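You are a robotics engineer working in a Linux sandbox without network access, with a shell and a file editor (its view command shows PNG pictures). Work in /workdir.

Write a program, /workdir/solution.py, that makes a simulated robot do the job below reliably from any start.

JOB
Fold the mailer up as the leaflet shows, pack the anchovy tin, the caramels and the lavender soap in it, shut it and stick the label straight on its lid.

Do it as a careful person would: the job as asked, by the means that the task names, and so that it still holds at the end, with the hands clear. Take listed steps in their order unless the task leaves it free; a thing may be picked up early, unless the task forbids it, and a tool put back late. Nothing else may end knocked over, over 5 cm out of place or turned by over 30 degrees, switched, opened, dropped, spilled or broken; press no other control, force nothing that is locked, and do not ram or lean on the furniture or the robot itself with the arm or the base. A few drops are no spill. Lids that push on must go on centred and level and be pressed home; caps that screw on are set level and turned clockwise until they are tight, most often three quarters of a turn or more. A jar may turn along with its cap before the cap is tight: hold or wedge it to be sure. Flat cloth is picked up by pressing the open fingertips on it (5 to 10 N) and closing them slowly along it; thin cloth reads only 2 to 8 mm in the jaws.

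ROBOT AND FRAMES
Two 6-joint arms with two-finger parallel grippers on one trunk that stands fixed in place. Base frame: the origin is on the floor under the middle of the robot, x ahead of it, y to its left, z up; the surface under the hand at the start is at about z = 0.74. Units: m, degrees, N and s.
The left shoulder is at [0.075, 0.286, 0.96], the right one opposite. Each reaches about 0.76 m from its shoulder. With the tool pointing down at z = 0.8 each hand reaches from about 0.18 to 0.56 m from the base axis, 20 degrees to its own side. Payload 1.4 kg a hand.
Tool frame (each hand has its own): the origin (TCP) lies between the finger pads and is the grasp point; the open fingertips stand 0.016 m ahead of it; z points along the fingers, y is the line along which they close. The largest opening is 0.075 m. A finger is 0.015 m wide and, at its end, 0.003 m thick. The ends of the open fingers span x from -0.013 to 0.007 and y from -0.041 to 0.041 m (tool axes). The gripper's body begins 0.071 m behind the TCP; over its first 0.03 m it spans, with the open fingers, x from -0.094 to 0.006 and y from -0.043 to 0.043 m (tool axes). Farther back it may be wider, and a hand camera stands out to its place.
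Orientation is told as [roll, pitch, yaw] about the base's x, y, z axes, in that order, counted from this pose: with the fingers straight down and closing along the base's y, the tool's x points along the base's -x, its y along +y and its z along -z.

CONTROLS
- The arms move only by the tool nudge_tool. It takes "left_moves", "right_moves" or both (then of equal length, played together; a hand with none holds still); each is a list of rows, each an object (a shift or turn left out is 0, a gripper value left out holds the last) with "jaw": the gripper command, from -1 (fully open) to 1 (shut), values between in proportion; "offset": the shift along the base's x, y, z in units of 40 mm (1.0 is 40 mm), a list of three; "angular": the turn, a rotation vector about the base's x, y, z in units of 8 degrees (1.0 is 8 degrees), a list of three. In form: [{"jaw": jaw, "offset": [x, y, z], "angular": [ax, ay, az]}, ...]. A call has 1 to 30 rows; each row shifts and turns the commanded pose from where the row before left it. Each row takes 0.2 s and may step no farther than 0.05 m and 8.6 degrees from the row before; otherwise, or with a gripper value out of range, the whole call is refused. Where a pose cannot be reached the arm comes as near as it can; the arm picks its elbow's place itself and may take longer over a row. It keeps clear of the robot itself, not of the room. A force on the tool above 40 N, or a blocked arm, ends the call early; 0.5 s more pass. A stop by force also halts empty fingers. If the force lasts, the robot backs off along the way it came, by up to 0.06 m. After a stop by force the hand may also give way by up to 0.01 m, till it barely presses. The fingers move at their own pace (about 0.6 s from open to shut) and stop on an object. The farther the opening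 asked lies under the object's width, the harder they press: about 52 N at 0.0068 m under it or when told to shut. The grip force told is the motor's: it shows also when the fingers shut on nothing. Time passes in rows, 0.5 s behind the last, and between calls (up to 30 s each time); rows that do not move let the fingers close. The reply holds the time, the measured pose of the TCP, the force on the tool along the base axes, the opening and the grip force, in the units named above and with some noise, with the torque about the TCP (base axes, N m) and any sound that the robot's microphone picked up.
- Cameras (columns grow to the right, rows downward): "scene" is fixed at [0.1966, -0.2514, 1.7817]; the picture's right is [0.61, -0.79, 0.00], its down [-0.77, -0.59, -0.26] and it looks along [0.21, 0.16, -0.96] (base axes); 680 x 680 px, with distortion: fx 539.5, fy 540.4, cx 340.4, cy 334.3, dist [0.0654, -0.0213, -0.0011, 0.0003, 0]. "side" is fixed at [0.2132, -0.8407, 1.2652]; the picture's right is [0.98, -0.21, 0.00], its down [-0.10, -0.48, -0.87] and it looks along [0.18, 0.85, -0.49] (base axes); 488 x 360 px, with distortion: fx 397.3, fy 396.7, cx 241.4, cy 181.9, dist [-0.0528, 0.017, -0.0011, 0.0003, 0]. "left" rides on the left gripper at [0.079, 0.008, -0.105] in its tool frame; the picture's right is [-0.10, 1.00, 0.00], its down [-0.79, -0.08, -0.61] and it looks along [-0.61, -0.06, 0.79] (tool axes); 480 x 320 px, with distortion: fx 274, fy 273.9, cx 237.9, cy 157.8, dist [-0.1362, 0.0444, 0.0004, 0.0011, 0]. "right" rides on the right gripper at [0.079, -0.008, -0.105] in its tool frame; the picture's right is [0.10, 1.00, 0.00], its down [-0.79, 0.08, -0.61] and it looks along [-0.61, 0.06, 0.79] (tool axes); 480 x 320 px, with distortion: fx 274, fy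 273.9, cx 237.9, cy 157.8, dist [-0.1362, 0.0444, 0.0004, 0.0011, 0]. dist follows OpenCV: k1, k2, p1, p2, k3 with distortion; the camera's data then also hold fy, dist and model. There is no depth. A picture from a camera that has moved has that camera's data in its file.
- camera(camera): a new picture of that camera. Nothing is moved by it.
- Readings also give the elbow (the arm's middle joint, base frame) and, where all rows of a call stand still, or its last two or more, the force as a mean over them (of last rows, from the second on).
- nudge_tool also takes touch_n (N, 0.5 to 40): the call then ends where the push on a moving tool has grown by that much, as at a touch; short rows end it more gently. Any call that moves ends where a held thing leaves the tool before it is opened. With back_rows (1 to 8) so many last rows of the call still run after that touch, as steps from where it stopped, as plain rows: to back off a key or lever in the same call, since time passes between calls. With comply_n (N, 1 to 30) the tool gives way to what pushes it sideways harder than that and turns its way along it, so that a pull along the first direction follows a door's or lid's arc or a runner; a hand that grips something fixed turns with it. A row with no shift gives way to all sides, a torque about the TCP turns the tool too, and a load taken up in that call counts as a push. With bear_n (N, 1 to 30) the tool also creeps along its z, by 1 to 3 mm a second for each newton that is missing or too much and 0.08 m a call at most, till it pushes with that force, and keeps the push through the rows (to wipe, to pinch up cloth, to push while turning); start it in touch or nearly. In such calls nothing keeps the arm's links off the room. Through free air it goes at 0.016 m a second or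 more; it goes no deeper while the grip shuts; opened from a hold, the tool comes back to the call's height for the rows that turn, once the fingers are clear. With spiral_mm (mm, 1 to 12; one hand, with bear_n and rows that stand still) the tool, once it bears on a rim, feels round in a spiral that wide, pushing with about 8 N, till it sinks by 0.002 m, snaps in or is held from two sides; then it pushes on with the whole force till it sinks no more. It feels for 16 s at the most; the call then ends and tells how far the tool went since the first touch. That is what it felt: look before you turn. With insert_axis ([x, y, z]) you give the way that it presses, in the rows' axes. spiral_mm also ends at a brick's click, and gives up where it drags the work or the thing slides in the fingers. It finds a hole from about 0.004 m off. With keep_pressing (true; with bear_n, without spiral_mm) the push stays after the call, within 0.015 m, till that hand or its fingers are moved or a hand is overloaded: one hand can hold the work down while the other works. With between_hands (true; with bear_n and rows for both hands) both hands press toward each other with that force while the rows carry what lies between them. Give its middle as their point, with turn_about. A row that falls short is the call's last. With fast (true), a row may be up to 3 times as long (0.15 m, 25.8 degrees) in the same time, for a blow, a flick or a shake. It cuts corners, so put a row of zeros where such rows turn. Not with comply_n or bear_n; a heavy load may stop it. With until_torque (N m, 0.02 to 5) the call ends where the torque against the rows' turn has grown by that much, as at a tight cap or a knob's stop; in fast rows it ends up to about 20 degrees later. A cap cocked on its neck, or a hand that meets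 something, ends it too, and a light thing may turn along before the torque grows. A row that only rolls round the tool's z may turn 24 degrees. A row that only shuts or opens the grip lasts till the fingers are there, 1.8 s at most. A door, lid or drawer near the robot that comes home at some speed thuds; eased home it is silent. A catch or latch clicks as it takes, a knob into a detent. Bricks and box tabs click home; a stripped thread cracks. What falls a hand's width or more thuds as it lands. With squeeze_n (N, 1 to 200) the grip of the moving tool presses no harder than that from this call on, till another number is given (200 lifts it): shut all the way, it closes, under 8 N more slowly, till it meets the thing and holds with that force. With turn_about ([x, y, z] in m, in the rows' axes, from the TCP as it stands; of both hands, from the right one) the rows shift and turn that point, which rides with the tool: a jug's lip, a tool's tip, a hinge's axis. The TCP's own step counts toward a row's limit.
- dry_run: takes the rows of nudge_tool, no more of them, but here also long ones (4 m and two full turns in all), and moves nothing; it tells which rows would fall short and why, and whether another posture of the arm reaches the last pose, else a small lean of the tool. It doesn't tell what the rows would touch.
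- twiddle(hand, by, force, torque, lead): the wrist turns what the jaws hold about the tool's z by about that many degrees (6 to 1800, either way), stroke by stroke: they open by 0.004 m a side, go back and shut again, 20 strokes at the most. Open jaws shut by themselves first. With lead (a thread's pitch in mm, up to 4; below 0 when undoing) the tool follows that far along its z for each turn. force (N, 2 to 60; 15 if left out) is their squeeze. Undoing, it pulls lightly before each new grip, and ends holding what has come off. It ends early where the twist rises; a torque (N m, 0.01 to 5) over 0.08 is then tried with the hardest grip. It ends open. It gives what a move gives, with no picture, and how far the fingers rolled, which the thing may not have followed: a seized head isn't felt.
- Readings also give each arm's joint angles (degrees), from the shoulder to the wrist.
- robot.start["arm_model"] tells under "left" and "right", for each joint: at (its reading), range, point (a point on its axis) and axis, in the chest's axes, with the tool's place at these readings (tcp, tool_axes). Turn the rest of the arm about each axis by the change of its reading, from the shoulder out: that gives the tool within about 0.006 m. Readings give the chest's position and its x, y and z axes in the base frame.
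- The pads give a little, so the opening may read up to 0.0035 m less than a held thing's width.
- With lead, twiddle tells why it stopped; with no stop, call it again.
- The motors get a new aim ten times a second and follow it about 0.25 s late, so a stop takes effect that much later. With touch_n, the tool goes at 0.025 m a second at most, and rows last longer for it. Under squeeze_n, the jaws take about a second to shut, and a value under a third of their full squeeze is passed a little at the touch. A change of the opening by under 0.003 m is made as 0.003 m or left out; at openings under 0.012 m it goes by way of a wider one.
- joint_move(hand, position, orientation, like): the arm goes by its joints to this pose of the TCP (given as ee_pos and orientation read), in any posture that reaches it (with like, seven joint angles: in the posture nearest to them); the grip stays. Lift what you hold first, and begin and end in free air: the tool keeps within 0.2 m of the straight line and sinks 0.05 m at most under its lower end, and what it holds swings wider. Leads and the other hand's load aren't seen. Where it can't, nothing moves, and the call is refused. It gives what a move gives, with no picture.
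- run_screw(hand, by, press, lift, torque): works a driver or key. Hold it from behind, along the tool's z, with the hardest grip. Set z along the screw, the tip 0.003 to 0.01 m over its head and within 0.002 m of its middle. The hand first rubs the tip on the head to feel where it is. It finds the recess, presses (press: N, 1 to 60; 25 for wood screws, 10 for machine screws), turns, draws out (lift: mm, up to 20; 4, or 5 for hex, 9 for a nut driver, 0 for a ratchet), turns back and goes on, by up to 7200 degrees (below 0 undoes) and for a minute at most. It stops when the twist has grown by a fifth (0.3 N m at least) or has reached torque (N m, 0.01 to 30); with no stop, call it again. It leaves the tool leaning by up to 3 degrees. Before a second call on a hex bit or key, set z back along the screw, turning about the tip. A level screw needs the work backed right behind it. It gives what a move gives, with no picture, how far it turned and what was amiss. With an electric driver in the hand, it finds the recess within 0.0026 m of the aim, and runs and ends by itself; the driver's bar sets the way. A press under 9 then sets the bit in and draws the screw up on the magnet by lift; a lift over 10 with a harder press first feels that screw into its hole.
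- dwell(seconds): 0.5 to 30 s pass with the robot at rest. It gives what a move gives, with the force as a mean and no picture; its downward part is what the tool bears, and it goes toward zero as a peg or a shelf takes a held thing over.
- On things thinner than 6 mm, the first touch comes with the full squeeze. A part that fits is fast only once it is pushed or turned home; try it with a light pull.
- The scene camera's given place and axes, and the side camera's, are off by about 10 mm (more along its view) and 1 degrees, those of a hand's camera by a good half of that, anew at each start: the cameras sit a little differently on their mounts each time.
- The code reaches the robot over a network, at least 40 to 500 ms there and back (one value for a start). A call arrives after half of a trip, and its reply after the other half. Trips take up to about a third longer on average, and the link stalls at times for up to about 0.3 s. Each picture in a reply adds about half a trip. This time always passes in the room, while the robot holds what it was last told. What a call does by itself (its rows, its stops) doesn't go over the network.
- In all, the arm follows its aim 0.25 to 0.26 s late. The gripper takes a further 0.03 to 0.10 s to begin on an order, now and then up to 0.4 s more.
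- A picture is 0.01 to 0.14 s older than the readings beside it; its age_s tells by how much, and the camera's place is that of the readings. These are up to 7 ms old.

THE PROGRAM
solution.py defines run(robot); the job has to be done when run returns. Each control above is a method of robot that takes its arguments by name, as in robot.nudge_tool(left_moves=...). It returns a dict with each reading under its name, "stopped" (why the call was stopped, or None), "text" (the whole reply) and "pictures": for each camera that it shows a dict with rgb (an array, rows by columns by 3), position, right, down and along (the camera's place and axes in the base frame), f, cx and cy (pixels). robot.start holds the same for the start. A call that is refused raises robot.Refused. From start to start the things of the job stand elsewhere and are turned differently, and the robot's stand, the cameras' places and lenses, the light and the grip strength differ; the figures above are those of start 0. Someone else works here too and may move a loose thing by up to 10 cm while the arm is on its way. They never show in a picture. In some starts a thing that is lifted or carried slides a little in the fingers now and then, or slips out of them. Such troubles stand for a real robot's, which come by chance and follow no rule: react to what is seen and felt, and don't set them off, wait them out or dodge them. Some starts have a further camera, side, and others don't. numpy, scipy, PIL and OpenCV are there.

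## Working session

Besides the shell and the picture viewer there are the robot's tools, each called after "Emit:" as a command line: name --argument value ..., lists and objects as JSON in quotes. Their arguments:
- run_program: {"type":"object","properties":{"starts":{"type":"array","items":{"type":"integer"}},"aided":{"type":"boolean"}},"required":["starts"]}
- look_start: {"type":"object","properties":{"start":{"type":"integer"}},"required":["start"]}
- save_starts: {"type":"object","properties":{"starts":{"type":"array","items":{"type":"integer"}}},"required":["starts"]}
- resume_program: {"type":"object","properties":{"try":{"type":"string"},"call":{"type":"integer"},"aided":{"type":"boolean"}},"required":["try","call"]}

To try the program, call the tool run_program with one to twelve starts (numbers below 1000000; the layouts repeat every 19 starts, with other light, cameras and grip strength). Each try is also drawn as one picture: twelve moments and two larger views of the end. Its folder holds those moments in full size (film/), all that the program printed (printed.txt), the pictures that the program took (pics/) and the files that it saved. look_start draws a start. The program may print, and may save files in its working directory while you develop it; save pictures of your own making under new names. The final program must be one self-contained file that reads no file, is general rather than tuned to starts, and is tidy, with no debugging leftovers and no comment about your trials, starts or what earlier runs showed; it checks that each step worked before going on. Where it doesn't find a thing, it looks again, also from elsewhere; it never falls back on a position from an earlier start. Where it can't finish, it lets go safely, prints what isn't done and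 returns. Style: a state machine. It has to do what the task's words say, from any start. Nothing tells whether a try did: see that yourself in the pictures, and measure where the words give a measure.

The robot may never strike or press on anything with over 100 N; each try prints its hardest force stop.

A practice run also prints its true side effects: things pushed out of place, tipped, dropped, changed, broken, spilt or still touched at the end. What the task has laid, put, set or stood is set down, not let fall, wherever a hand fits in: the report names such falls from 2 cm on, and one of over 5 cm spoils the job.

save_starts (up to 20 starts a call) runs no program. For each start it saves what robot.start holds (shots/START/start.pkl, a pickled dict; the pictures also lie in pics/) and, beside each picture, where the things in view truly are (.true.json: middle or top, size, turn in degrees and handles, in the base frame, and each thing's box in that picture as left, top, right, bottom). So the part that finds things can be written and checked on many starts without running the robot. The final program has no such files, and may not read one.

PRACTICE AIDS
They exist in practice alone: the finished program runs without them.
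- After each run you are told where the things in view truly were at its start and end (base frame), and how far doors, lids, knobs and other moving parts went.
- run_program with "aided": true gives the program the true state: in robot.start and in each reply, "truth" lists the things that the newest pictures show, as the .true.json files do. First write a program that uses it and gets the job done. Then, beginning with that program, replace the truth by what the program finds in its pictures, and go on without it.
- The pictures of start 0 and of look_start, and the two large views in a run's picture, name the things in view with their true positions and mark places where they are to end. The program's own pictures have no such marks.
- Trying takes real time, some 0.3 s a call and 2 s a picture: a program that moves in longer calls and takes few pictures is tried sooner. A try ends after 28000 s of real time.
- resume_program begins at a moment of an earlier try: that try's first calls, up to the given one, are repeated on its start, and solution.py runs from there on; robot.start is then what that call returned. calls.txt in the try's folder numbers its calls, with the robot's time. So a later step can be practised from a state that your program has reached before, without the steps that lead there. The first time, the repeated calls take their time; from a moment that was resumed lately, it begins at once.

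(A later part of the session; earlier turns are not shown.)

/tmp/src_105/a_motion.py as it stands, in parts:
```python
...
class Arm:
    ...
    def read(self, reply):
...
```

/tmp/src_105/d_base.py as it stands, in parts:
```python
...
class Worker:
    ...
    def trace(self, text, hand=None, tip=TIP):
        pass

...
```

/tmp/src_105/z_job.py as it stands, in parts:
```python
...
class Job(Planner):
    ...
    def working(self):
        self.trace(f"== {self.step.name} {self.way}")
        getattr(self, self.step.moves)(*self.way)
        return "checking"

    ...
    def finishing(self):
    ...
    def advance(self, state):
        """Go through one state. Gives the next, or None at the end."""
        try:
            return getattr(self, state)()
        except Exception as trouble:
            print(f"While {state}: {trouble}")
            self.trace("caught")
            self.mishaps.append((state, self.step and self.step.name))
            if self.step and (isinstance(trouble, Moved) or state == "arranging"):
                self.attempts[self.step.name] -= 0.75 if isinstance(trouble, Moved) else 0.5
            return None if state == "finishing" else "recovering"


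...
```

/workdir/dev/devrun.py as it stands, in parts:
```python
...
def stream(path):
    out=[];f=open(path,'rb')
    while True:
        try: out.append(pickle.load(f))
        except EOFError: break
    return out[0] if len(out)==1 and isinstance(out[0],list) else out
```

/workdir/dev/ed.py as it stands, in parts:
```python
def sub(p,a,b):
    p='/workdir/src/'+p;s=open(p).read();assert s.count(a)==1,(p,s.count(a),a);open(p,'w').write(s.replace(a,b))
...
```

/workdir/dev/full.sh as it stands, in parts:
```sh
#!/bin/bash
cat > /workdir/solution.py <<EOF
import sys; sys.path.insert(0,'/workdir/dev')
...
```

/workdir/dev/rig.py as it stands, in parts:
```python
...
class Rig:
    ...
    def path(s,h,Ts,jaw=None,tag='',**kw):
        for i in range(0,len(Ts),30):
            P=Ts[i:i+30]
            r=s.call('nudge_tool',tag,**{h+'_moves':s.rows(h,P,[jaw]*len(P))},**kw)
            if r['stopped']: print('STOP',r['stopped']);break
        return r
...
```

```bash
cd /workdir; grep -v "locate\|scan" runs/105_start210/trace.txt | grep -n -B28 -A12 "can't reach" | cut -c1-170 | head -70; echo; grep -v "locate\|scan" runs/105_start215/trace.txt | grep -B42 -A3 "didn't come up" | cut -c1-170
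```

```text
122-  [218] station for 1 steps
123-  [218] == crease the front and back walls ('left',)
124-  [219] room l 5
125-  [223] SEE mailer  359 163 y-27.2 err -13 -1 -0.2 0.2s
126-  [224] room r 15
127-  [228] SEE mailer  359 163 y-27.2 err -13 -1 -0.2 0.2s
128-  [235] swing 32 force 1.0 l [-76.5  32.3  84.3] miss [-10.3  -3.4  -3.2] felt [ 0.2 -0.2  0.1]
129-  [236] swing 40 force 0.6 l [-61.2  31.1 105.7] miss [-11.   -2.2  -4.3] felt [-0.7  0.1  0.7]
130-  [237] swing 48 force 0.1 l [-53.1  28.3 117.9] miss [-1.9  0.6  1.5] felt [-1.4  0.5  3.6]
131-  [238] swing 56 force 0.1 l [-36.4  28.1 132.3] miss [1.  0.8 2.6] felt [-0.8  0.3  2.4]
132-  [239] swing 64 force 0.2 l [-14.3  27.6 145. ] miss [0.5 1.3 2.5] felt [-0.8  0.5  3.4]
133-  [240] swing 72 force 0.2 l [  4.   27.7 152.8] miss [3.2 1.2 3.5] felt [0.1 0.3 1.8]
134-  [241] held l [  4.8  27.6 153. ] miss [2.4 1.2 3.2] felt [0.1 0.3 2. ]
135-  [247] tipped l [-117.3   26.1    2.1] miss [4.4 2.8 1.8] felt [-0.   0.5  1.5]
136-  [248] pressed l [-113.1   28.7    7.5] miss [1.5 1.9 1.1] felt [2.6 0.5 3.7]
137-  [249] swing 24 force 2.5 l [-112.9   28.5    9.7] miss [2.8 2.1 2.9] felt [2.5 0.7 6.1]
138-  [250] swing 28 force 3.1 l [-112.1   28.5   13.7] miss [3.8 2.1 2.9] felt [2.5 0.7 7.3]
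139-  [251] swing 32 force 3.7 l [-111.    28.7   16.6] miss [4.8 1.9 3.7] felt [2.6 0.5 7.3]
140-  [252] swing 36 force 4.6 l [-109.6   28.6   20.1] miss [5.8 1.9 3.9] felt [3.9 0.3 5.5]
141-  [253] swing 36 force 5.5 l [-108.3   29.    22.1] miss [4.4 1.6 1.8] felt [4.5 0.4 6.9]
142-  [254] swing 40 force 6.2 l [-102.8   31.3   26.7] miss [ 1.5 -0.8  0.7] felt [ 4.9 -0.2  5.1]
143-  [256] swing 48 force 2.5 l [-103.8   30.7   28.6] miss [ 7.9 -0.2  4.7] felt [ 2.  -0.3  4.3]
144-  [257] swing 48 force 3.4 l [-103.3   30.6   29.4] miss [ 7.5 -0.   4. ] felt [ 3.  -0.2  4.6]
145-  [258] swing 48 force 4.2 l [-102.8   30.7   29.7] miss [ 7.  -0.1  3.7] felt [ 3.6 -0.2  5.3]
146-  [259] swing 55 force 5.0 l [-47.6  43.5  58.3] miss [-42.1 -12.9 -19.7] felt [-0.4 -0.6  3.6]
147-  [260] swing 62 force 0.4 l [-75.6  31.6  43. ] miss [-7.4 -1.1 -0.1] felt [-1.4  0.2  2.1]
148-  [261] swing 70 force 0.0 l [-70.9  29.9  46.6] miss [-5.8  0.6 -0.7] felt [-1.5  0.6  3.5]
149-  [262] held l [-71.9  29.6  46.5] miss [-4.8  0.9 -0.6] felt [-1.1  0.6  3. ]
150:  !! the left hand can't reach [0.3 0.2 0.8] ['crease_walls', 'leave', 'go', 'follow', 'plan']
151:While working: the left hand can't reach [0.3 0.2 0.8]
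152-  [269] room l 66
153-  [272] room r 113
154-  [277] SEE mailer  368 162 y-30.9 err -13 -1 0.1 F=11 B=33(33) 0.4s
155-  [277] SEE mailer  368 162 y-30.9 err -13 -1 0.1 0.3s
156-  [277] SEE feeder  452 -119 y-29.7 err -12 2 0.3 0.1s
157-  [277] SEE anchovy tin  351 579 y-3.4 err -14 -3 0.6 0.1s
158-  [277] SEE caramels  483 544 y69.5 err -15 -4 0.5 0.1s
159-  [277] SEE lavender soap  330 -111 y28.6 err -13 1 0.6 0.1s
160---- snapshot at call 277
161-  [277] rooms [-104.  -18.]
162-  [277] station for 2 steps
163-  [277] to [340. 170.] 40 in 14

  [50] rooms [  -9.9 -425.6]
  [50] station for 1 steps
  [50] to [435. 100.] 8 in 3
  [50] hold r 0 of 216 [ -22.8 -180.7   17.2] room [32.  47.1 34.4]
  [51] room r 33
  [52] hold l 0 of 216 [ 12.7 120.7  17.2] room [46.4 74.4 34.4]
  [53] room l 49
  [57] SEE mailer  467 115 y5.5 err 3 1 -0.5 1.2s
  [59] lags [-3.6 -2.3  2.1 -0.5]
  [60] lags [-3.1 -2.1  1.3 -0.6]
  [61] lags [-2.2 -2.   1.2 -0.4]
  [63] SEE mailer  440 103 y7.0 err 3 1 -0.0 1.0s
  [64] lags [-3.6 -1.6  0.2 -0.1]
  [65] lags [-1.4 -1.4  0.2 -0.6]
  [67] SEE mailer  436 101 y7.8 err 3 1 -0.2 1.0s
  [73] SEE mailer  436 100 y7.8 err 3 0 -0.2 1.6s
  [75] room l 67
  [78] room r 95
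  [79] rooms [  22.  -246.4]
  [79] == crease the front and back walls ('right',)
  [80] room r 63
  [84] SEE mailer  435 100 y7.7 err 2 -0 -0.3 1.1s
  [85] room l 29
  [89] SEE mailer  435 99 y7.6 err 2 -1 -0.4 0.9s
  [95] down r [-130.1  -38.3   -5.5] miss [1.3 2.3 5.5] felt [-0.2 -0.  -0.7]
  [97] edge r [-124.1  -38.    -5.8] miss [3.3 2.  1.8] felt [ 8.1  0.1 -2.1]
  [99] swing 4 force 0.5 r [-123.8  -38.4   -5. ] miss [ 3.3  2.4 11.9] felt [ 7.6 -0.5  5.3]
  [100] swing 15 force 2.0 r [-52.3 -24.9  64.5] miss [-62.8 -11.1 -21.9] felt [ 0.4 -0.3 -0.5]
  [104] SEE mailer  434 99 y7.6 err 1 0 -0.4 0.8s
  [104] SEE mailer  434 99 y7.6 err 1 -0 -0.4 0.8s
  [106] down r [-131.2  -44.1   -6.2] miss [2.4 8.1 6.2] felt [-0.4  0.7 -0.6]
  [108] edge r [-124.4  -42.9   -5.4] miss [3.6 6.9 1.4] felt [ 8.2  1.  -3.2]
  [110] swing 4 force 0.5 r [-124.   -42.8   -4.7] miss [ 3.4  6.8 11.6] felt [7.7 0.2 4.5]
  [111] swing 16 force 2.0 r [-52.  -24.8  68.1] miss [-61.9 -11.2 -21.5] felt [ 0.3 -0.4 -0.6]
  [115] SEE mailer  434 99 y7.6 err 1 -0 -0.4 0.5s
  [115] SEE mailer  434 99 y7.6 err 1 -0 -0.4 0.5s
  [117] down r [-129.8  -40.1   -6.2] miss [1.  4.1 6.2] felt [-0.3  0.4 -0.8]
  [119] edge r [-124.2  -40.2   -5.6] miss [3.4 4.2 1.6] felt [ 8.2  0.6 -2.7]
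  [121] swing 4 force 0.5 r [-123.8  -40.4   -4.7] miss [ 3.3  4.4 11.7] felt [ 7.6 -0.2  4.9]
  [122] swing 17 force 2.0 r [-52.  -26.1  67.3] miss [-61.3  -9.9 -18.7] felt [-0.1 -0.6  0.6]
  [126] SEE mailer  433 98 y7.6 err 0 -1 -0.4 0.2s
  [126] SEE mailer  433 98 y7.6 err 0 -1 -0.4 0.2s
  !! the front edge of the blank didn't come up ['drive', 'advance', 'working', 'crease_walls', 'expect']
While working: the front edge of the blank didn't come up
  [133] room r 94
  [136] room l 68
  [141] SEE mailer  434 98 y7.7 err 1 -1 -0.3 0.3s
```

```bash
cd /workdir; cat dev/devrun.py; grep -n "trace" src/*.py | grep -v "^\S*\s*self.trace(" 
```

```text
"""Development harness: loads src/*.py into one namespace, logs calls, snapshots for resuming."""
import glob, pickle, sys, types, os, numpy as np
def load_src():
    if 'sol' in sys.modules: return sys.modules['sol']
    m=types.ModuleType('sol');sys.modules['sol']=m
    for f in sorted(glob.glob('/workdir/src/*.py')):
        exec(compile(open(f).read(),f,'exec'),m.__dict__)
    return m
S=load_src()
np.set_printoptions(precision=1,suppress=True,linewidth=200)
class Spy:
    """Wraps the robot: counts calls, keeps truth, logs."""
    def __init__(s,robot,n=0):
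        s._r=robot;s.start=robot.start;s.Refused=robot.Refused;s.n=n;s.log=open('log.pkl','wb');s.truth={t['name']:t for t in robot.start.get('truth',[])};s.fresh=set(s.truth);s.hook=None
    def __getattr__(s,name):
        def f(**kw):
            r=getattr(s._r,name)(**kw);s.n+=1
            for t in r.get('truth',[]): s.truth[t['name']]=t
            s.fresh={t['name'] for t in r.get('truth',[])}
            for t in r.get('truth',[]):
                w=t['name'].split()
                if w[-1]=='ear' and f'mailer {w[2]} wall' not in s.fresh and f'mailer {w[2]} wall' in s.truth and abs(t['axis'][2])>0.3:
                    a=np.array(t['axis'])*np.sign(t['axis'][2]);n=f'mailer {w[2]} wall';y=np.radians(s.truth['mailer']['yaw']+90)
                    s.truth[n]={**s.truth[n],'now':np.degrees(np.arctan2(a[2],(a[0]*np.cos(y)+a[1]*np.sin(y))*(1 if w[2]=='back' else -1)))};s.fresh.add(n)
            pickle.dump(dict(n=s.n,name=name,kw=kw,r={k:v for k,v in r.items() if k!='pictures'}),s.log);s.log.flush()
            if r.get('stopped'): print(f'   [{s.n}] STOPPED',r['stopped'])
            for l in r['text'].split('\n'):
                if l.split(':')[0] in ('sound','heard','sounds','note') or 'short' in l: print(f'   [{s.n}] >>',l[:200])
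            return r
        return f
    def angles(s):
        ab=lambda n:''.join(w[0] for w in n.split()[1:]).upper()
        return ' '.join(f"{ab(n)}={t['now']:.0f}{'' if n in s.fresh else '?'}" for n,t in sorted(s.truth.items()) if 'now' in t and abs(t['now'])>2.5)
    def box(s):
        m=s.truth.get('mailer');return m and '%.0f %.0f %.0f y%.0f t%.0f'%(*np.array(m['centre'])*1e3,m['yaw']+90,m['tilt'])
def snap(obj,hands):
    spy=hands.robot;hands.robot=None
    pickle.dump(obj,open(f'ctx_{spy.n}.pkl','wb'));hands.robot=spy
    print(f'--- snapshot at call {spy.n}')
def restore(run,n):
    return pickle.load(open(glob.glob(f'/workdir/runs/{run}')[0]+f'/ctx_{n}.pkl','rb'))
def show(hs,h,msg='',B=None):
    a=hs[h];B=np.eye(4) if B is None else B
    tip=S.place(S.inverse(B),a.tip)*1e3;m=a.miss()
    print(f"[{hs.robot.n}] {msg} {h[0]} tip {tip} miss {B[:3,:3].T@m[:3]*1e3} felt {B[:3,:3].T@a.felt()} | {hs.robot.angles()} | {hs.robot.box()}")
def TOP():
    c=S.Folder
    while c.__subclasses__(): c=c.__subclasses__()[0]
    return c

def stream(path):
    out=[];f=open(path,'rb')
    while True:
        try: out.append(pickle.load(f))
        except EOFError: break
    return out[0] if len(out)==1 and isinstance(out[0],list) else out
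src/a_motion.py:75:    angle = np.arctan2(sine, (np.trace(R) - 1) / 2)
src/c_sight.py:181:        return np.sqrt(np.trace(self.doubt[STATE[thing], STATE[thing]][:2, :2]))
src/d_base.py:48:    def trace(self, text, hand=None, tip=TIP):
```

```bash
cd /workdir; cat > dev/build.py <<'EOF'
"""Writes the self-contained solution.py from src/."""
import glob,re,ast,sys
HEAD='''"""Folds a mailer up, packs three goods in it, shuts it and sticks a label on its lid.

The program is a state machine (class Job, at the end): surveying, then for each step choosing, arranging, working and
checking, with recovering after any mishap, and finishing. Which step comes next is read from the measured state of
the mailer, so a step that didn't take is done again.

Its layers, from the bottom up:
  Arm, Hands     lead the soft joints along paths and make them push with a given force
  Router         finds ways on which the arms keep clear
  Sight          fits models of the things, and the errors of arms and cameras, to the edges in the pictures
  Worker         looks at the things and moves the hands among them
  Folder, Packer, Closer   the moves of each step
  Planner        rehearses the steps to come, and slides the mailer to where the arms have room for them
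"""
'''
s=HEAD+''.join(open(f).read() for f in sorted(glob.glob('/workdir/src/*.py')))
s=s.replace('''    def trace(self, text, hand=None, tip=TIP):
        pass

''','')
s=''.join(l for l in s.splitlines(True) if not re.match(r'\s*self\.trace\(',l))
assert 'self.trace' not in s
ast.parse(s)
open(sys.argv[1] if len(sys.argv)>1 else '/workdir/solution.py','w').write(s)
print(len(s.splitlines()),'lines, longest',max(map(len,s.splitlines())))
EOF
cd dev; PYTHONPATH=. python - <<'EOF'
from ed import *
sub('z_job.py','''            print(f"While {state}: {trouble}")
''','''            print(f"While {state}{f' ({self.step.name})' if self.step else ''}: {trouble}")
''')
sub('z_job.py','''        self.trace(f"== {self.step.name} {self.way}")
''','''        self.trace(f"== {self.step.name} {self.way}")
        print(f"{self.hands.reply['clock']:.0f} s: {self.step.name}")
''')
EOF
python build.py /tmp/final.py; python -m pyflakes /tmp/final.py 2>&1 | head; python --version; cat ../src/c_sight.py
```

```text
2705 lines, longest 158
python3.13: No module named pyflakes
Python 3.13.15


# ---------------------------------------------------------------- seeing

class Part:
    """A convex piece of a thing, with marks along its edges at which pictures are measured."""

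    def __init__(self, thing, name, outline, thickness, pose=np.eye(4), creases=()):
        self.thing, self.name, self.thickness, self.pose = thing, name, thickness, pose
        outline = outline[cv2.convexHull(outline.astype(np.float32), returnPoints=False)[:, 0]]
        sides = np.roll(outline, -1, 0) - outline
        outward = unit(np.c_[sides[:, 1], -sides[:, 0], 0 * sides[:, 0]])
        cut = [thing == "mailer" and not any(abs((a + side / 2 - p[:2]) @ out[:2]) < 1e-4 for p, out in creases)
               for a, side in zip(outline, sides)]
        planes = np.r_[[[0, 0, -1, 0], [0, 0, 1, -thickness]], np.c_[outward, -(outward[:, :2] * outline).sum(1)]]
        self.planes, self.cut = np.resize(planes, (10, 4)), np.resize([False, False] + cut, 10)
        self.corners = np.r_[np.c_[outline, [0] * len(outline)], np.c_[outline, [thickness] * len(outline)]]
        marks = [(*(a + unit(side) * along), 0, *out, is_cut) for a, side, out, is_cut in zip(outline, sides, outward, cut)
                 for along in np.linspace(0.005, length(side) - 0.005, int(length(side) / 0.008))]
        self.marks = np.array([m for m in marks if not (name == "lid" and m[0] > 0.205 or name == "front" and abs(m[1]) < 0.014)])


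def make_parts():
    parts = [Part("mailer", name, outline, CARD, creases=[p[1:3] for n, p in PANELS.items() if p[0] and name in (n, p[0])])
             for name, (_, _, _, outline) in PANELS.items()]
    parts += [Part(name, name, rectangle(*good["size"][:2]), good["size"][2]) for name, good in GOODS.items()]
    parts += [Part("feeder", "block", FEEDER, FEEDER_TOP - 0.002), Part("feeder", "label", LABEL, 0.0002, frame(FEEDER_TOP * UP))]
    parts += [Part("label", "label", LABEL, 0.0002)]
    return parts + [Part("leaflet", "drawing", rectangle(0.046, 0.064) + [up, y], 0.0002, LEAFLET)
                    for up in (0.066, 0.195) for y in np.linspace(-0.157, 0.157, 5)]


PARTS = make_parts()
# For each thing: weights on red, green, blue and a constant that all give more than zero on it,
# weights that make it stand out from what is around it, and the least step that these make at its edge.
COLOURS = {
    "mailer": ([[-1.8, 0, 1, -0.06], [0, -1.22, 1, -0.03]], [-0.25, -0.75, 1], 0.13),
    "anchovy tin": ([[0.5, 0.5, -1.22, -0.08], [-0.7, 1, 0, 0]], [0.5, 0.5, -1], 0.13),
    "caramels": ([[1, -1.15, 0, -0.07], [1, 0, -1.2, 0], [0, -1, 1, 0.17]], [1, -1, 0], 0.14),
    "lavender soap": ([[0, -1.08, 1, -0.04], [1, -0.97, 0, 0], [-1, 0, 1, 0]], [0.5, -1, 0.5], 0.08),
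    "feeder": ([[-1, -1, -1, 2.1], [1.9, 0, -1, 0.05], [-1, 0, 0.98, 0]], [1, 0, 0], 0.25),
    "label": ([[1, 0, 0, -0.6]], [1, 0, 0], 0.25),
    "leaflet": ([[-1.14, 0, 1, -0.02], [0, -1.04, 1, 0]], [-1, 0, 1], 0.1),
}
TEAL = [[-1.35, 1, 0, -0.03], [0, 1, -0.8, 0], [-1.35, 0, 1, 0]]
GRID = 0.003


def twist(point, axis):
    """Velocity at the origin and spin of a turn about an axis through a point."""
    return np.concatenate([np.cross(point, axis), axis], -1)


def cast(origin, rays, planes):
    """For each ray, the first part that it meets (-1 for none) and the plane of that part."""
    slope = (rays.astype(np.float32) @ planes[..., :3].reshape(-1, 3).T.astype(np.float32)).reshape(len(rays), -1, 10)
    way = -(planes @ np.r_[origin, 1]).astype(np.float32) / (slope + np.float32(1e-12))
    entries = np.where(slope < 0, way, -np.inf)
    entry = entries.max(-1)
    entry[(entry > np.where(slope < 0, np.inf, way).min(-1)) | (entry < 0)] = np.inf
    each, first = np.arange(len(rays)), entry.argmin(1)
    return np.where(np.isfinite(entry[each, first]), first, -1), entries[each, first].argmax(-1)


class View:
    """A picture in which the table has its true colour, with what the robot hides in it."""

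    def __init__(self, camera, picture, hands):
        self.camera, self.size = camera, np.array(picture["rgb"].shape[1::-1])
        self.focal, self.middle = np.array([picture["f"], picture["fy"]]), np.array([picture["cx"], picture["cy"]])
        self.dist = np.array(picture["dist"], float)
        axes = Rotation.from_matrix(np.transpose([picture[k] for k in ("right", "down", "along")])).as_matrix()
        self.told = frame(picture["position"], axes)
        if camera in HANDS:
            arm = hands[camera]
            self.joints, self.mount = (arm.q, arm.weight(arm.q), arm.play), inverse(arm.chain(arm.q)[0]) @ self.told
        rgb = picture["rgb"].astype(np.float32)
        table = self.sample(rgb, self.pixels(self.told, plane(0.3, 0.65, -0.55, 0.55, TABLE, 0.008))).reshape(-1, 3)
        table = table[(table.max(1) < 1.5 * table.min(1)) & (table.min(1) > 80)]
        table = np.percentile(table, 60, axis=0) if len(table) > 40 else np.array([190, 181, 167])
        self.rgb = rgb * np.float32([1.05, 1.0, 0.92] / table)
        self.hidden, self.shades = np.zeros(rgb.shape[:2], np.float32), {}

    def pixels(self, pose, points):
        local = (points - pose[:3, 3]) @ pose[:3, :3]
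        x, y = np.moveaxis(local[..., :2] / np.maximum(local[..., 2:], 1e-3), -1, 0)
        k1, k2, p1, p2, k3 = self.dist
        r2 = x * x + y * y
        swell = 1 + r2 * (k1 + r2 * (k2 + r2 * k3))
        bent = np.stack([x * swell + 2 * p1 * x * y + p2 * (r2 + 2 * x * x), y * swell + p1 * (r2 + 2 * y * y) + 2 * p2 * x * y], -1)
        return np.where((r2 < 2.8)[..., None] & (local[..., 2:] > 0.01), bent * self.focal + self.middle, -999.0)

    def rays(self, pose, pixels):
        flat = cv2.undistortPoints(((pixels - self.middle) / self.focal).reshape(-1, 1, 2), np.eye(3), self.dist)[:, 0]
        return np.c_[flat, np.ones(len(flat))] @ pose[:3, :3].T

    @staticmethod
    def sample(image, pixels, outside=0.0):
        return cv2.remap(image, pixels.astype(np.float32), None, cv2.INTER_LINEAR, borderValue=(outside,) * 3)

    def hide(self, pose, balls, radii):
        for ball, radius, pixel in zip(balls - pose[:3, 3], radii, self.pixels(pose, balls)):
            if pixel[0] > -900 and length(ball) > radius + 0.03:
                size = self.focal[0] * radius * length(ball) / (ball @ pose[:3, 2]) ** 2
                cv2.circle(self.hidden, (int(pixel[0]), int(pixel[1])), int(size + 3), 1.0, -1)

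    def clear(self, pixels):
        return (self.sample(self.hidden, pixels[None], 1.0)[0] < 0.01) & ((pixels > 4) & (pixels < self.size - 5)).all(1)

    def coloured(self, tests):
        tests = np.array(tests, np.float32)
        return (self.rgb @ tests[:, :3].T + tests[:, 3] > 0).all(-1).astype(np.float32)

    def edges(self, thing, pixels, across, thin, reach):
        """How far along its normal the nearest edge, or thin line, lies from each pixel; NaN if none is within reach."""
        _, weights, least = COLOURS[thing]
        if thing not in self.shades:
            self.shades[thing] = self.rgb @ np.float32(weights)
        steps = np.arange(-int(reach.max()) - 4, int(reach.max()) + 4.1, 0.5)
        lines, along = pixels[:, None] + steps[:, None] * across[:, None], across[:, None, ::-1] * [1, -1]
        shade = sum(self.sample(self.shades[thing], lines + k * along, np.nan) for k in (-1.3, 0, 1.3)) / 3

        def at(k):
            return shade[:, 6 + k:shade.shape[1] - 6 + k]

        thin, steps = thin[:, None], steps[7:-7]
        strength = np.where(thin, (at(-5) + at(5)) / 2 - at(0), at(-2) - at(2))
        real = np.where(thin, np.minimum(at(-6), at(6)) - at(0) > 0.6 * least,
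                        (at(-5) - at(5) > least) & (at(5) < 0.6 * at(-5)) & (strength > 0.3 * (at(-5) - at(5))))
        before, peak, after = strength[:, :-2], strength[:, 1:-1], strength[:, 2:]
        distance = np.where(real[:, 1:-1] & (peak >= before) & (peak > after), abs(steps), np.inf)
        best = np.arange(len(pixels)), distance.argmin(1)
        offset = steps[best[1]] + 0.25 * (before - after)[best] / np.minimum((before + after - 2 * peak)[best], -1e-6)
        found = distance[best] <= reach
        return np.where(found & self.clear(pixels + np.where(found, offset, 0)[:, None] * across), offset, np.nan)


def plane(near, far, right, left, height, step=GRID):
    """A grid of points on a level plane."""
    x, y = np.meshgrid(np.arange(near, far, step), np.arange(right, left, step), indexing="ij")
    return np.stack([x, y, np.full(x.shape, height)], -1)


def spans(sizes):
    ends = np.cumsum(list(sizes.values()))
    return {name: slice(end - size, end) for (name, size), end in zip(sizes.items(), ends)}


# What is estimated: the errors of arms and cameras and the places of things, which last from look to look;
# and for one look, the creases and what else is amiss in each picture (pose, and width of edges).
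CAMERAS = ("scene", "side") + HANDS
STATE = spans({"left": 36, "right": 36, "scene": 6, "side": 6, **{name: 3 for name in COLOURS}, "creases": len(CREASES),
               **{camera + " picture": 7 for camera in CAMERAS}})
LASTING, WHOLE = STATE["creases"].start, STATE["right picture"].stop
PICTURE_DOUBT = {camera: [0.0003] * 3 + [0.003 if camera in HANDS else 0.0001] * 3 + [0.3] for camera in CAMERAS}


class Sight:
    """Keeps track of where the things are, and of the errors of arms and cameras, by fitting edges to pictures."""

    def __init__(self, hands):
        self.hands = hands
        self.cameras = [c for c in CAMERAS if c in hands.robot.start["pictures"]]
        self.state = np.zeros(WHOLE)
        sizes = np.r_[ERROR_SIZES, ERROR_SIZES, ([0.012] * 3 + [0.014] * 3) * 2, [0.01] * 3 * len(COLOURS)]
        self.doubt = np.diag(sizes ** 2)
        self.heights = {}  # of the things that are known and lie still
        self.root = "floor"  # the panel that lies on the table

    def pose(self, thing, state=None):
        x, y, yaw = (self.state if state is None else state)[STATE[thing]]
        return frame([x, y, self.heights[thing]], turn(yaw * UP))

    def suppose(self, thing, pose, shift=0.0, swing=0.0):
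        """Take a thing to have gone to a pose, give or take a shift and a swing in degrees."""
        span = STATE[thing]
        self.state[span], self.heights[thing] = (pose[0, 3], pose[1, 3], np.radians(heading(pose))), pose[2, 3]
        self.doubt[span, span] += np.diag([shift, shift, np.radians(swing)]) ** 2

    def spread(self, thing):
        return np.sqrt(np.trace(self.doubt[STATE[thing], STATE[thing]][:2, :2]))

    def view(self, camera, picture=None):
        view = View(camera, picture or self.hands.picture(camera), self.hands)
        pose = self.camera(view, self.state)[0]
        view.hide(pose, np.c_[[0.11] * 21, np.linspace(-0.5, 0.5, 21), [0.83] * 21], [0.055] * 21)
        for hand, arm in self.hands.arms.items():
            q = arm.q + arm.joint_errors(arm.errors, arm.q, arm.weight(arm.q), arm.play)
            points = arm.chain(q)[1]
            balls = np.vstack([balls_at(arm, q, arm.opening), place(arm.foot(arm.errors), np.linspace(points[1], points[2], 5))])
            view.hide(pose, balls, np.r_[RADII, [0.05] * 5] + (0.002 if hand == camera else 0.005))
        return view

    def camera(self, view, state):
        """A camera's pose, and the twist that each number of the state gives it."""
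        twists, span, own = np.zeros((WHOLE, 6)), STATE[view.camera], STATE[view.camera + " picture"]
        errors = state[span]
        if view.camera in HANDS:
            arm, (q, weight, play) = self.hands[view.camera], view.joints
            pose = arm.true_pose(errors, *view.joints) @ view.mount @ frame(errors[30:33], turn(errors[33:]))
            joints = twist(*arm.chain(q + arm.joint_errors(errors, *view.joints))[1:])
            twists[span][:30] = np.vstack([joints * np.reshape(k, (-1, 1)) for k in (1, q - arm.middle, weight, play)] + [np.eye(6)])
        else:
            pose = view.told @ frame(errors[:3], turn(errors[3:]))
        pose = pose @ frame(state[own][:3], turn(state[own][3:6]))
        twists[span][-6:] = twists[own][:6] = np.vstack([np.c_[pose[:3, :3].T, np.zeros((3, 3))], twist(pose[:3, 3], pose[:3, :3].T)])
        return pose, twists

    def parts(self, state):
        """The parts that lie still, their poses, and the twist that each number of the state gives them."""
        parts = [part for part in PARTS if part.thing in self.heights and part.thing != "leaflet"]
        things = {name: self.pose(name, state) for name in self.heights}
        panels = folded(dict(zip(CREASES, np.degrees(state[STATE["creases"]]))))
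        base = things.get("mailer", np.eye(4)) @ inverse(panels[self.root])
        poses = np.array([base @ panels[p.name] if p.thing == "mailer" else things[p.thing] @ p.pose for p in parts])
        creases = np.array([twist(place(base @ panels[c], PANELS[c][1]), (base @ panels[c])[:3, :3] @ np.cross(PANELS[c][2], UP))
                            for c in CREASES])
        twists = np.zeros((len(parts), WHOLE, 6))
        for part, own in zip(parts, twists):
            own[STATE[part.thing]] = np.eye(6)[0], np.eye(6)[1], twist(things[part.thing][:3, 3], UP)
            if part.thing == "mailer":
                own[STATE["creases"]] = creases * [[(c in hinges(part.name)) - (c in hinges(self.root))] for c in CREASES]
        return parts, poses, twists

    def marks(self, view, state, placed, wanted):
        """The marks of the wanted parts that a picture should show as an edge of their colour, or as a thin line in it."""
        (parts, poses, twists), (camera, camera_twists) = placed, self.camera(view, state)
        found = []
        for k, (part, pose) in enumerate(zip(parts, poses)):
            if wanted(part):
                eye, points, outward = place(inverse(pose), camera[:3, 3]), part.marks[:, :3], part.marks[:, 3:6]
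                facing = ((eye - points) * outward).sum(1) > 0
                near = ~facing if part.thing in GOODS else np.full(len(points), eye[2] > 0)
                found.append(np.c_[place(pose, points + np.outer(near, part.thickness * UP)),
                                   place(pose, points + np.outer(~near, part.thickness * UP)), outward @ pose[:3, :3].T,
                                   np.cross(outward, UP) @ pose[:3, :3].T, facing * part.marks[:, 6], [k] * len(points)])
        found = np.vstack(found)
        found = found[view.clear(view.pixels(camera, found[:, :3]))]
        if not len(found):
            return None
        points, behind, outward, along, cut, owner = *np.split(found[:, :12], 4, 1), found[:, 12] > 0, found[:, 13].astype(int)
        pixels = view.pixels(camera, points)
        slopes = np.stack([view.pixels(camera, points + step) - pixels for step in 1e-4 * np.eye(3)], 1) / 1e-4
        across = unit(np.einsum("ni,nij->nj", along, slopes))[:, ::-1] * [1, -1]
        pull = np.einsum("nij,nj->ni", slopes, across)
        way = np.sign((pull * outward).sum(1))[:, None]
        across, pull = across * way, pull * way
        width = cut * (pull * (behind - points)).sum(1)
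        probes = np.c_[np.tile([-2.5, -0.8, 1.0, 3.0], (len(points), 1)), width / 2, width + 2.5]
        planes = np.array([part.planes @ inverse(pose) for part, pose in zip(parts, poses)])
        met, face = cast(camera[:3, 3], view.rays(camera, pixels[:, None] + probes[..., None] * across[:, None]), planes)
        met, face = met.reshape(probes.shape), face.reshape(probes.shape)
        kinds = np.array([p.thing + " block" * (p.name == "block") for p in parts] + [""])
        tinted = (kinds[met] == kinds[owner, None]) & ~np.array([p.cut for p in parts])[met, face]
        inside = tinted[:, 0] & tinted[:, 1] & (met[:, 1] == owner)
        thin = inside & (width > 0.7) & (width < 4) & (met[:, 4] == owner) & tinted[:, 5]
        seen = thin | inside & ~tinted[:, 2] & ~tinted[:, 3]
        seen &= (kinds[owner] != "feeder") | (kinds[met[:, 3]] == "feeder block")
        points, pixels = np.where(thin[:, None], (points + behind) / 2, points), pixels + (thin * width / 2)[:, None] * across
        wrench = np.c_[pull, np.cross(points, pull)][seen]
        rows = np.einsum("nkj,nj->nk", twists[owner[seen]], wrench) - wrench @ camera_twists.T
        rows[:, STATE[view.camera + " picture"].stop - 1] = ~thin[seen]
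        return {"view": view, "pixels": pixels[seen], "across": across[seen], "thin": thin[seen], "rows": rows,
                "state": state.copy(), "thing": kinds[owner[seen]], "part": np.array([p.name for p in parts])[owner[seen]],
                "noise": np.hypot(0.25, length(pull[seen]) * np.where(kinds[owner[seen]] == "mailer", 0.0004, 0.0008))}

    def misses(self, marks, state, reach):
        """How far from its place at this state each mark is seen."""
        bias = STATE[marks["view"].camera + " picture"].stop - 1
        shift = marks["rows"] @ (state - marks["state"]) + marks["rows"][:, bias] * marks["state"][bias]
        pixels, misses = marks["pixels"] + shift[:, None] * marks["across"], np.empty(len(shift))
        for thing in set(marks["thing"]):
            own = marks["thing"] == thing
            misses[own] = marks["view"].edges(thing, pixels[own], marks["across"][own], marks["thin"][own], reach[own])
        return misses

    def all_marks(self, views, state, wanted):
        placed = self.parts(state)
        return [m for m in (self.marks(view, state, placed, wanted) for view in views) if m and len(m["rows"])]

    def fit(self, views, things, slack):
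        """Fit the state to pictures; slack holds how many degrees each crease may be off.

        Gives the state, its covariance, and for each mark its camera, thing, part and whether the picture agrees.
        """
        first = self.state.copy()
        first[STATE["creases"].stop:] = 0
        prior = np.diag(np.concatenate([np.zeros(LASTING), np.radians(slack)] + [PICTURE_DOUBT[c] for c in CAMERAS]) ** 2)
        prior[:LASTING, :LASTING] = self.doubt
        root, state, doubt = np.linalg.cholesky(prior), first, prior
        for k in range(9):
            if k in (0, 2, 4, 6):
                marks = self.all_marks(views, state, lambda part: part.thing in things and part.name != "block")
                if not marks:
                    return first, prior, []
                rows, noise = (np.concatenate([m[key] for m in marks]) for key in ("rows", "noise"))
                scaled = rows @ root
                widest = length(scaled)
            spread = np.maximum(np.sqrt(((rows @ doubt) * rows).sum(1)), widest * 0.55 ** k * (k < 7))
            reach = np.split(np.minimum(2.5 * spread + 2.5, 45), np.cumsum([len(m["rows"]) for m in marks])[:-1])
            misses = np.concatenate([self.misses(m, state, r) for m, r in zip(marks, reach)])
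            seen, misses = np.isfinite(misses), np.nan_to_num(misses)
            target = misses + rows @ (state - first)
            for scale in (1.0, 0.5, 0.25):
                size = np.hypot(noise, 0.7 * scale * spread * (k < 7))
                weights = seen / (1 + (misses / (2 * size)) ** 2) ** 2 / (5 * size ** 2)
                inner = np.linalg.inv(np.eye(WHOLE) + (scaled.T * weights) @ scaled)
                state = first + root @ inner @ (scaled.T @ (weights * target))
                misses = target - rows @ (state - first)
            doubt = root @ inner @ root.T
        agreed = seen & (abs(misses) < 0.6 + 2.5 * noise)
        labels = [(m["view"].camera, thing, part) for m in marks for thing, part in zip(m["thing"], m["part"])]
        return state, doubt, [(*label, ok) for label, ok in zip(labels, agreed)]

    def accept(self, state, doubt):
        self.state, self.doubt = state, doubt[:LASTING, :LASTING].copy()
        for hand, arm in self.hands.arms.items():
            arm.recalibrate(state[STATE[hand]].copy())

    def scan(self, views, creases, angles, step, panel):
        """For each of these angles of some creases, how well the pictures agree with a panel and those that hang on it."""
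        scores, spots = [], [STATE["creases"].start + CREASES.index(c) for c in creases]
        for angle in angles:
            state, score = self.state.copy(), 0.0
            state[spots], state[STATE["creases"].stop:] = np.radians(angle), 0
            for marks in self.all_marks(views, state, lambda part: part.thing == "mailer" and panel in hinges(part.name) + ["floor"]):
                swing = abs(marks["rows"][:, spots].sum(1)) * np.radians(step)
                score += np.where(np.isfinite(self.misses(marks, state, 1.5 + 2 * marks["noise"] + swing / 2)), 1, -0.6).sum()
            scores.append(score)
        return np.array(scores)

    def from_above(self, view, tests, grid):
        """A picture laid on a grid: above zero where it has a colour, below where it hasn't, zero where it can't be seen."""
        signs = (2 * view.coloured(tests) - 0.6) * (1 - view.hidden)
        return view.sample(signs, view.pixels(self.camera(view, self.state)[0], grid))

    def outline(self, view, thing, pose, height):
        """A thing at a pose as a camera would lay it on a level plane: 1 on its colour, -1 round it, else 0."""
        eye, panels = self.camera(view, self.state)[0][:3, 3], folded(dict(zip(CREASES, np.degrees(self.state[STATE["creases"]]))))
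        shapes = []
        for part in PARTS:
            if part.thing == thing:
                corners = place(pose @ (panels[part.name] if thing == "mailer" else part.pose), part.corners)
                laid = eye + (corners - eye) * ((eye[2] - height) / np.maximum(eye[2] - corners[:, 2:], 0.4 * (eye[2] - height)))
                shapes.append((np.round((laid - pose[:3, 3])[:, 1::-1] / GRID * 16).astype(np.int32), (thing, part.name) != ("feeder", "label")))
        half = max(abs(shape).max() for shape, _ in shapes) // 16 + 6
        inside, ring = np.zeros((2, 2 * half + 1, 2 * half + 1), np.uint8)
        for shape, own in shapes:
            cv2.fillConvexPoly(inside, cv2.convexHull(shape + 16 * half), int(own), shift=4)
            cv2.fillConvexPoly(ring, cv2.convexHull(shape + 16 * half), 1, shift=4)
        return 2.0 * np.float32(inside) - cv2.dilate(ring, np.ones((9, 9), np.uint8)), half

    def find(self, views, thing, area, yaws, height=TABLE, edges=()):
        """Search an area (near, far, right, left) for a thing. Gives its likeliest pose, and how well it matches.

        What lies beyond the table's edges, or is much too large, is none of the goods.
        """
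        level = height + {"mailer": CARD, "feeder": FEEDER_TOP, "leaflet": 0.0}.get(thing, 0.014)
        border, best = 0.45 if thing in ("mailer", "leaflet") else 0.18, (None, 0.0)
        grid = plane(*(np.array(area) + [-border, border] * 2), level)
        maps = [self.from_above(view, COLOURS[thing][0], grid) for view in views]
        for signs in maps * (thing in GOODS):
            _, blobs, sizes, _ = cv2.connectedComponentsWithStats(cv2.erode((signs > 0.7).astype(np.uint8), None))
            signs[(blobs > 0) & (sizes[:, 2:4].max(1) * GRID > 0.17)[blobs]] = 0
            for normal, offset in edges:
                signs[grid @ normal < offset - 0.02] = 0
        margin, middle = round(border / GRID), (np.mean(area[:2]), np.mean(area[2:]))
        for _ in range(2):
            best = (best[0], 0.0)
            for yaw in yaws:
                scores = 0
                for view, signs in zip(views, maps):
                    shape, half = self.outline(view, thing, frame([*middle, height], rz(yaw)), level)
                    shape = np.where(shape > 0, 0.5 / (shape > 0).sum(), shape * 0.5 / (shape < 0).sum()).astype(np.float32)
                    match = cv2.filter2D(signs, -1, shape, borderType=cv2.BORDER_CONSTANT)
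                    scores = scores + np.maximum(match[margin:-margin, margin:-margin], 0) ** 2
                x, y = np.unravel_index(scores.argmax(), scores.shape)
                if np.sqrt(scores[x, y]) > best[1]:
                    best = frame([area[0] + x * GRID, area[2] + y * GRID, height], rz(yaw)), np.sqrt(scores[x, y])
            if best[0] is None:
                break
            middle, yaws = best[0][:2, 3], heading(best[0]) + np.linspace(-1, 1, 9) * (yaws[1] - yaws[0])
        return best

    def table_edges(self, view):
        """The near and side edges of the table that show by their teal border, each as a normal into the table and its offset."""
        edges = []
        for facing, area in ((0, (0.1, 0.42, -0.6, 0.6)), (90, (0.15, 0.85, -0.9, -0.35)), (-90, (0.15, 0.85, 0.4, 0.95))):
            grid = plane(*area, TABLE)
            teal = grid[self.from_above(view, TEAL, grid) > 0.7]
            normals = [rz(facing + a)[:, 0] for a in np.arange(-12, 12.1, 0.5)]
            counts = np.array([np.convolve(np.histogram(teal @ n, 600, (-300 * GRID, 300 * GRID))[0], np.ones(6), "valid") for n in normals])
            k, first = np.unravel_index(counts.argmax(), counts.shape)
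            if counts.max() > 220:
                edges.append((normals[k], (first - 301) * GRID))
        return edges

    def find_fingertips(self, hand, views):
        """The open fingers are what stays dark in all of a hand's pictures; their tips tell how its camera is mounted."""
        view, span, zoom = views[0], slice(STATE[hand].stop - 6, STATE[hand].stop), 4
        bright = cv2.GaussianBlur(np.max([v.rgb.max(-1) for v in views], 0), (0, 0), 0.7)
        for tip in np.array([[0.0065, -0.039, 0.016], [0.0065, 0.039, 0.016]]):
            def pixel(errors):
                return view.pixels(view.mount @ frame(errors[:3], turn(errors[3:])), tip)

            expected = pixel(self.state[span])
            left, top = np.int32(expected - 36)
            window = cv2.resize(bright[top:top + 100, left:left + 72], None, fx=zoom, fy=zoom)
            dark = window < (np.percentile(window[-20 * zoom:], 15) + np.median(window[:30 * zoom])) / 2
            _, blobs, sizes, _ = cv2.connectedComponentsWithStats(dark.astype(np.uint8))
            down, right = np.nonzero(blobs == 1 + sizes[1:, 4].argmax())
            seen = np.array([right[down < down.min() + 3 * zoom].mean() + 0.5, down.min()]) / zoom - 0.5 + [left, top]
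            rows = np.zeros((2, LASTING))
            rows[:, span] = np.transpose([pixel(self.state[span] + step) - expected for step in 1e-5 * np.eye(6)]) / 1e-5
            gain = self.doubt @ rows.T @ np.linalg.inv(rows @ self.doubt @ rows.T + 0.7 ** 2 * np.eye(2))
            if down.min() > zoom:
                self.accept(self.state + np.pad(gain @ (seen - expected), (0, WHOLE - LASTING)), self.doubt - gain @ rows @ self.doubt)
```

```bash
cd /workdir/dev; cat > lint.py <<'EOF'
import ast,re,sys
s=open(sys.argv[1]).read();t=ast.parse(s)
words=re.findall(r'[A-Za-z_]\w*',s)
from collections import Counter
C=Counter(words)
attrs=Counter(n.attr for n in ast.walk(t) if isinstance(n,ast.Attribute));names=Counter(n.id for n in ast.walk(t) if isinstance(n,ast.Name) and isinstance(n.ctx,ast.Load))
strs={n.value for n in ast.walk(t) if isinstance(n,ast.Constant) and isinstance(n.value,str)}
for n in t.body:
    if isinstance(n,ast.ClassDef):
        for f in n.body:
            if isinstance(f,ast.FunctionDef) and not attrs[f.name] and f.name not in strs and not f.name.startswith('__'): print('unused method',n.name,f.name)
    if isinstance(n,ast.FunctionDef) and not names[n.name]: print('unused function',n.name)
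    if isinstance(n,ast.Assign):
        for x in ast.walk(n.targets[0]):
            if isinstance(x,ast.Name) and not names[x.id]: print('unused global',x.id)
for f in ast.walk(t):
    if isinstance(f,ast.FunctionDef):
        loads={x.id for x in ast.walk(f) if isinstance(x,ast.Name) and isinstance(x.ctx,ast.Load)}
        for x in {x.id for x in ast.walk(f) if isinstance(x,ast.Name) and isinstance(x.ctx,ast.Store)}|{a.arg for a in f.args.args}:
            if x not in loads and x not in('_','self'): print('unused local',f.name,x)
import builtins
defined={x.id for x in ast.walk(t) if isinstance(x,ast.Name) and isinstance(x.ctx,ast.Store)}|{a.arg for x in ast.walk(t) if isinstance(x,ast.arguments) for a in x.args+[x.vararg,x.kwarg] if a}|{x.name for x in ast.walk(t) if isinstance(x,(ast.FunctionDef,ast.ClassDef,ast.ExceptHandler))}|{a.asname or a.name for x in ast.walk(t) if isinstance(x,(ast.Import,ast.ImportFrom)) for a in x.names}
print('undefined',set(names)-defined-set(dir(builtins)))
EOF
python lint.py /tmp/final.py; python - <<'EOF'
import sys; sys.path.insert(0,'/workdir/dev')
from lg import *
L=stream('/workdir/runs/105_start209/log.pkl')
print({l['name']:('clock' in l['r'],'left_ee_pos' in l['r']) for l in L})
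EOF
sed -n 60,130p ../src/c_room.py
```

```text
unused method Arm felt
unused method Sight spread
unused function run
unused local find half
unused local follow rest
unused local approach height
unused local stick_label tilt
undefined set()
{'nudge_tool': (True, True), 'joint_move': (True, True), 'camera': (False, False), 'dwell': (True, True)}
        return (outside + np.minimum(np.maximum(beside, above), 0)).reshape(points.shape[:-1])


def off_robot(arm, points):
    """How far points lie from the robot's trunk and shoulders, as told by the foot of an arm."""
    x, y, z = np.moveaxis(place(inverse(arm.foot(arm.errors)), points), -1, 0)
    ahead, above = x - 0.16, abs(z - 0.8275) - 0.0375
    trunk = np.hypot(np.maximum(ahead, 0), np.maximum(above, 0)) + np.minimum(np.maximum(ahead, above), 0)
    return np.minimum(trunk, np.sqrt((x - 0.065) ** 2 + (abs(y) - 0.3) ** 2 + np.maximum(z - 0.96, 0) ** 2) - 0.055)


def between(balls, radii, others, other_radii):
    """The least room between two sets of balls, or stacks of sets."""
    squares = (balls ** 2).sum(-1)[..., None] + (others ** 2).sum(-1)[..., None, :] - 2 * balls @ np.swapaxes(others, -1, -2)
    return (np.sqrt(np.maximum(squares, 0)) - radii[:, None] - other_radii).min((-1, -2))


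class Router:
    """Finds ways for one arm between slabs, the table, the robot and the other arm."""

    def __init__(self, hands, hand, slabs, opening, load=None):
        self.arm, self.slabs, self.opening, self.load = hands[hand], slabs, opening, load
        other = hands[OTHER[hand]]
        self.other = balls_at(other, other.posture(other.goal), other.opening)

    def room(self, poses):
        """The least room (m) that is left at each pose."""
        poses = np.asarray(poses)
        q = self.arm.posture(poses)
        balls, radii = balls_at(self.arm, q, self.opening), RADII
        rooms = [self.arm.slack(q), (off_robot(self.arm, balls) - radii).min(-1) - 0.008,
                 between(balls, radii, self.other, radii) - 0.008,
                 (balls[..., 2] - radii + np.where(BALLS[:, 5] == 0, -0.004, 0.03)).min(-1) - TABLE]
        if self.load is not None:
            balls, radii = np.concatenate([balls, place(poses, self.load)], -2), np.r_[radii, [0.009] * len(self.load)]
        return np.min(rooms + [(slab.distance(balls) - radii).min(-1) for slab in self.slabs], 0)

    def route(self, goal, margin=0.02):
        """Poses that lead to the goal."""
        start, s = self.arm.goal, SIDE[self.arm.name]
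        first, last = self.room([start, goal])
        if last < -0.01:
            raise Trouble(f"the {self.arm.name} hand has no room at {np.round(goal[:3, 3], 3)}")
        ends = np.array([np.r_[place(T, TIP), attitude(T[:3, :3])] for T in (start, goal)])
        home = np.array([0.3, s * 0.28, TABLE + 0.14, 0, 12, 0])
        ways = [[], [np.r_[home[:3], ends[1, 3:]]], [np.r_[home[:3], ends[0, 3:]]], [home], list(ends + [0, 0, 0.05, 0, 0, 0])]
        chance = np.random.default_rng(0)
        for k in range(200):
            count = 1 if k < 70 else 2
            middles = [ends[0] + (ends[1] - ends[0]) * (j + chance.uniform(0.1, 0.9)) / count for j in range(count)]
            ways.append([m + [-0.02, s * 0.04, 0.04, 0, 5, 0] + chance.normal(0, [0.05, 0.08, 0.04, 30, 12, 12]) for m in middles])
        best, most = None, -0.025
        for way in ways:
            poses = [tip_at(v[:3], aim(*v[3:])) for v in way] + [goal]
            path = np.array([T for A, B in zip([start] + poses, poses) for T in line(A, B, 0.022, 8.0)])
            due = np.minimum(margin, np.minimum(*[room - 0.003 + 0.15 * length(place(path, TIP) - end[:3])
                                                  for room, end in zip((first, last), ends)]))
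            spare = (self.room(path) - due).min()
            if spare > most and self.arm.slack(self.arm.posture(path)).min() > min(first, last, 0.002) - 0.002:
                best, most = poses, spare
            if most >= -0.001:
                break
        if best is None:
            raise Trouble(f"the {self.arm.name} hand finds no way to {np.round(goal[:3, 3], 3)}")
        return best
```

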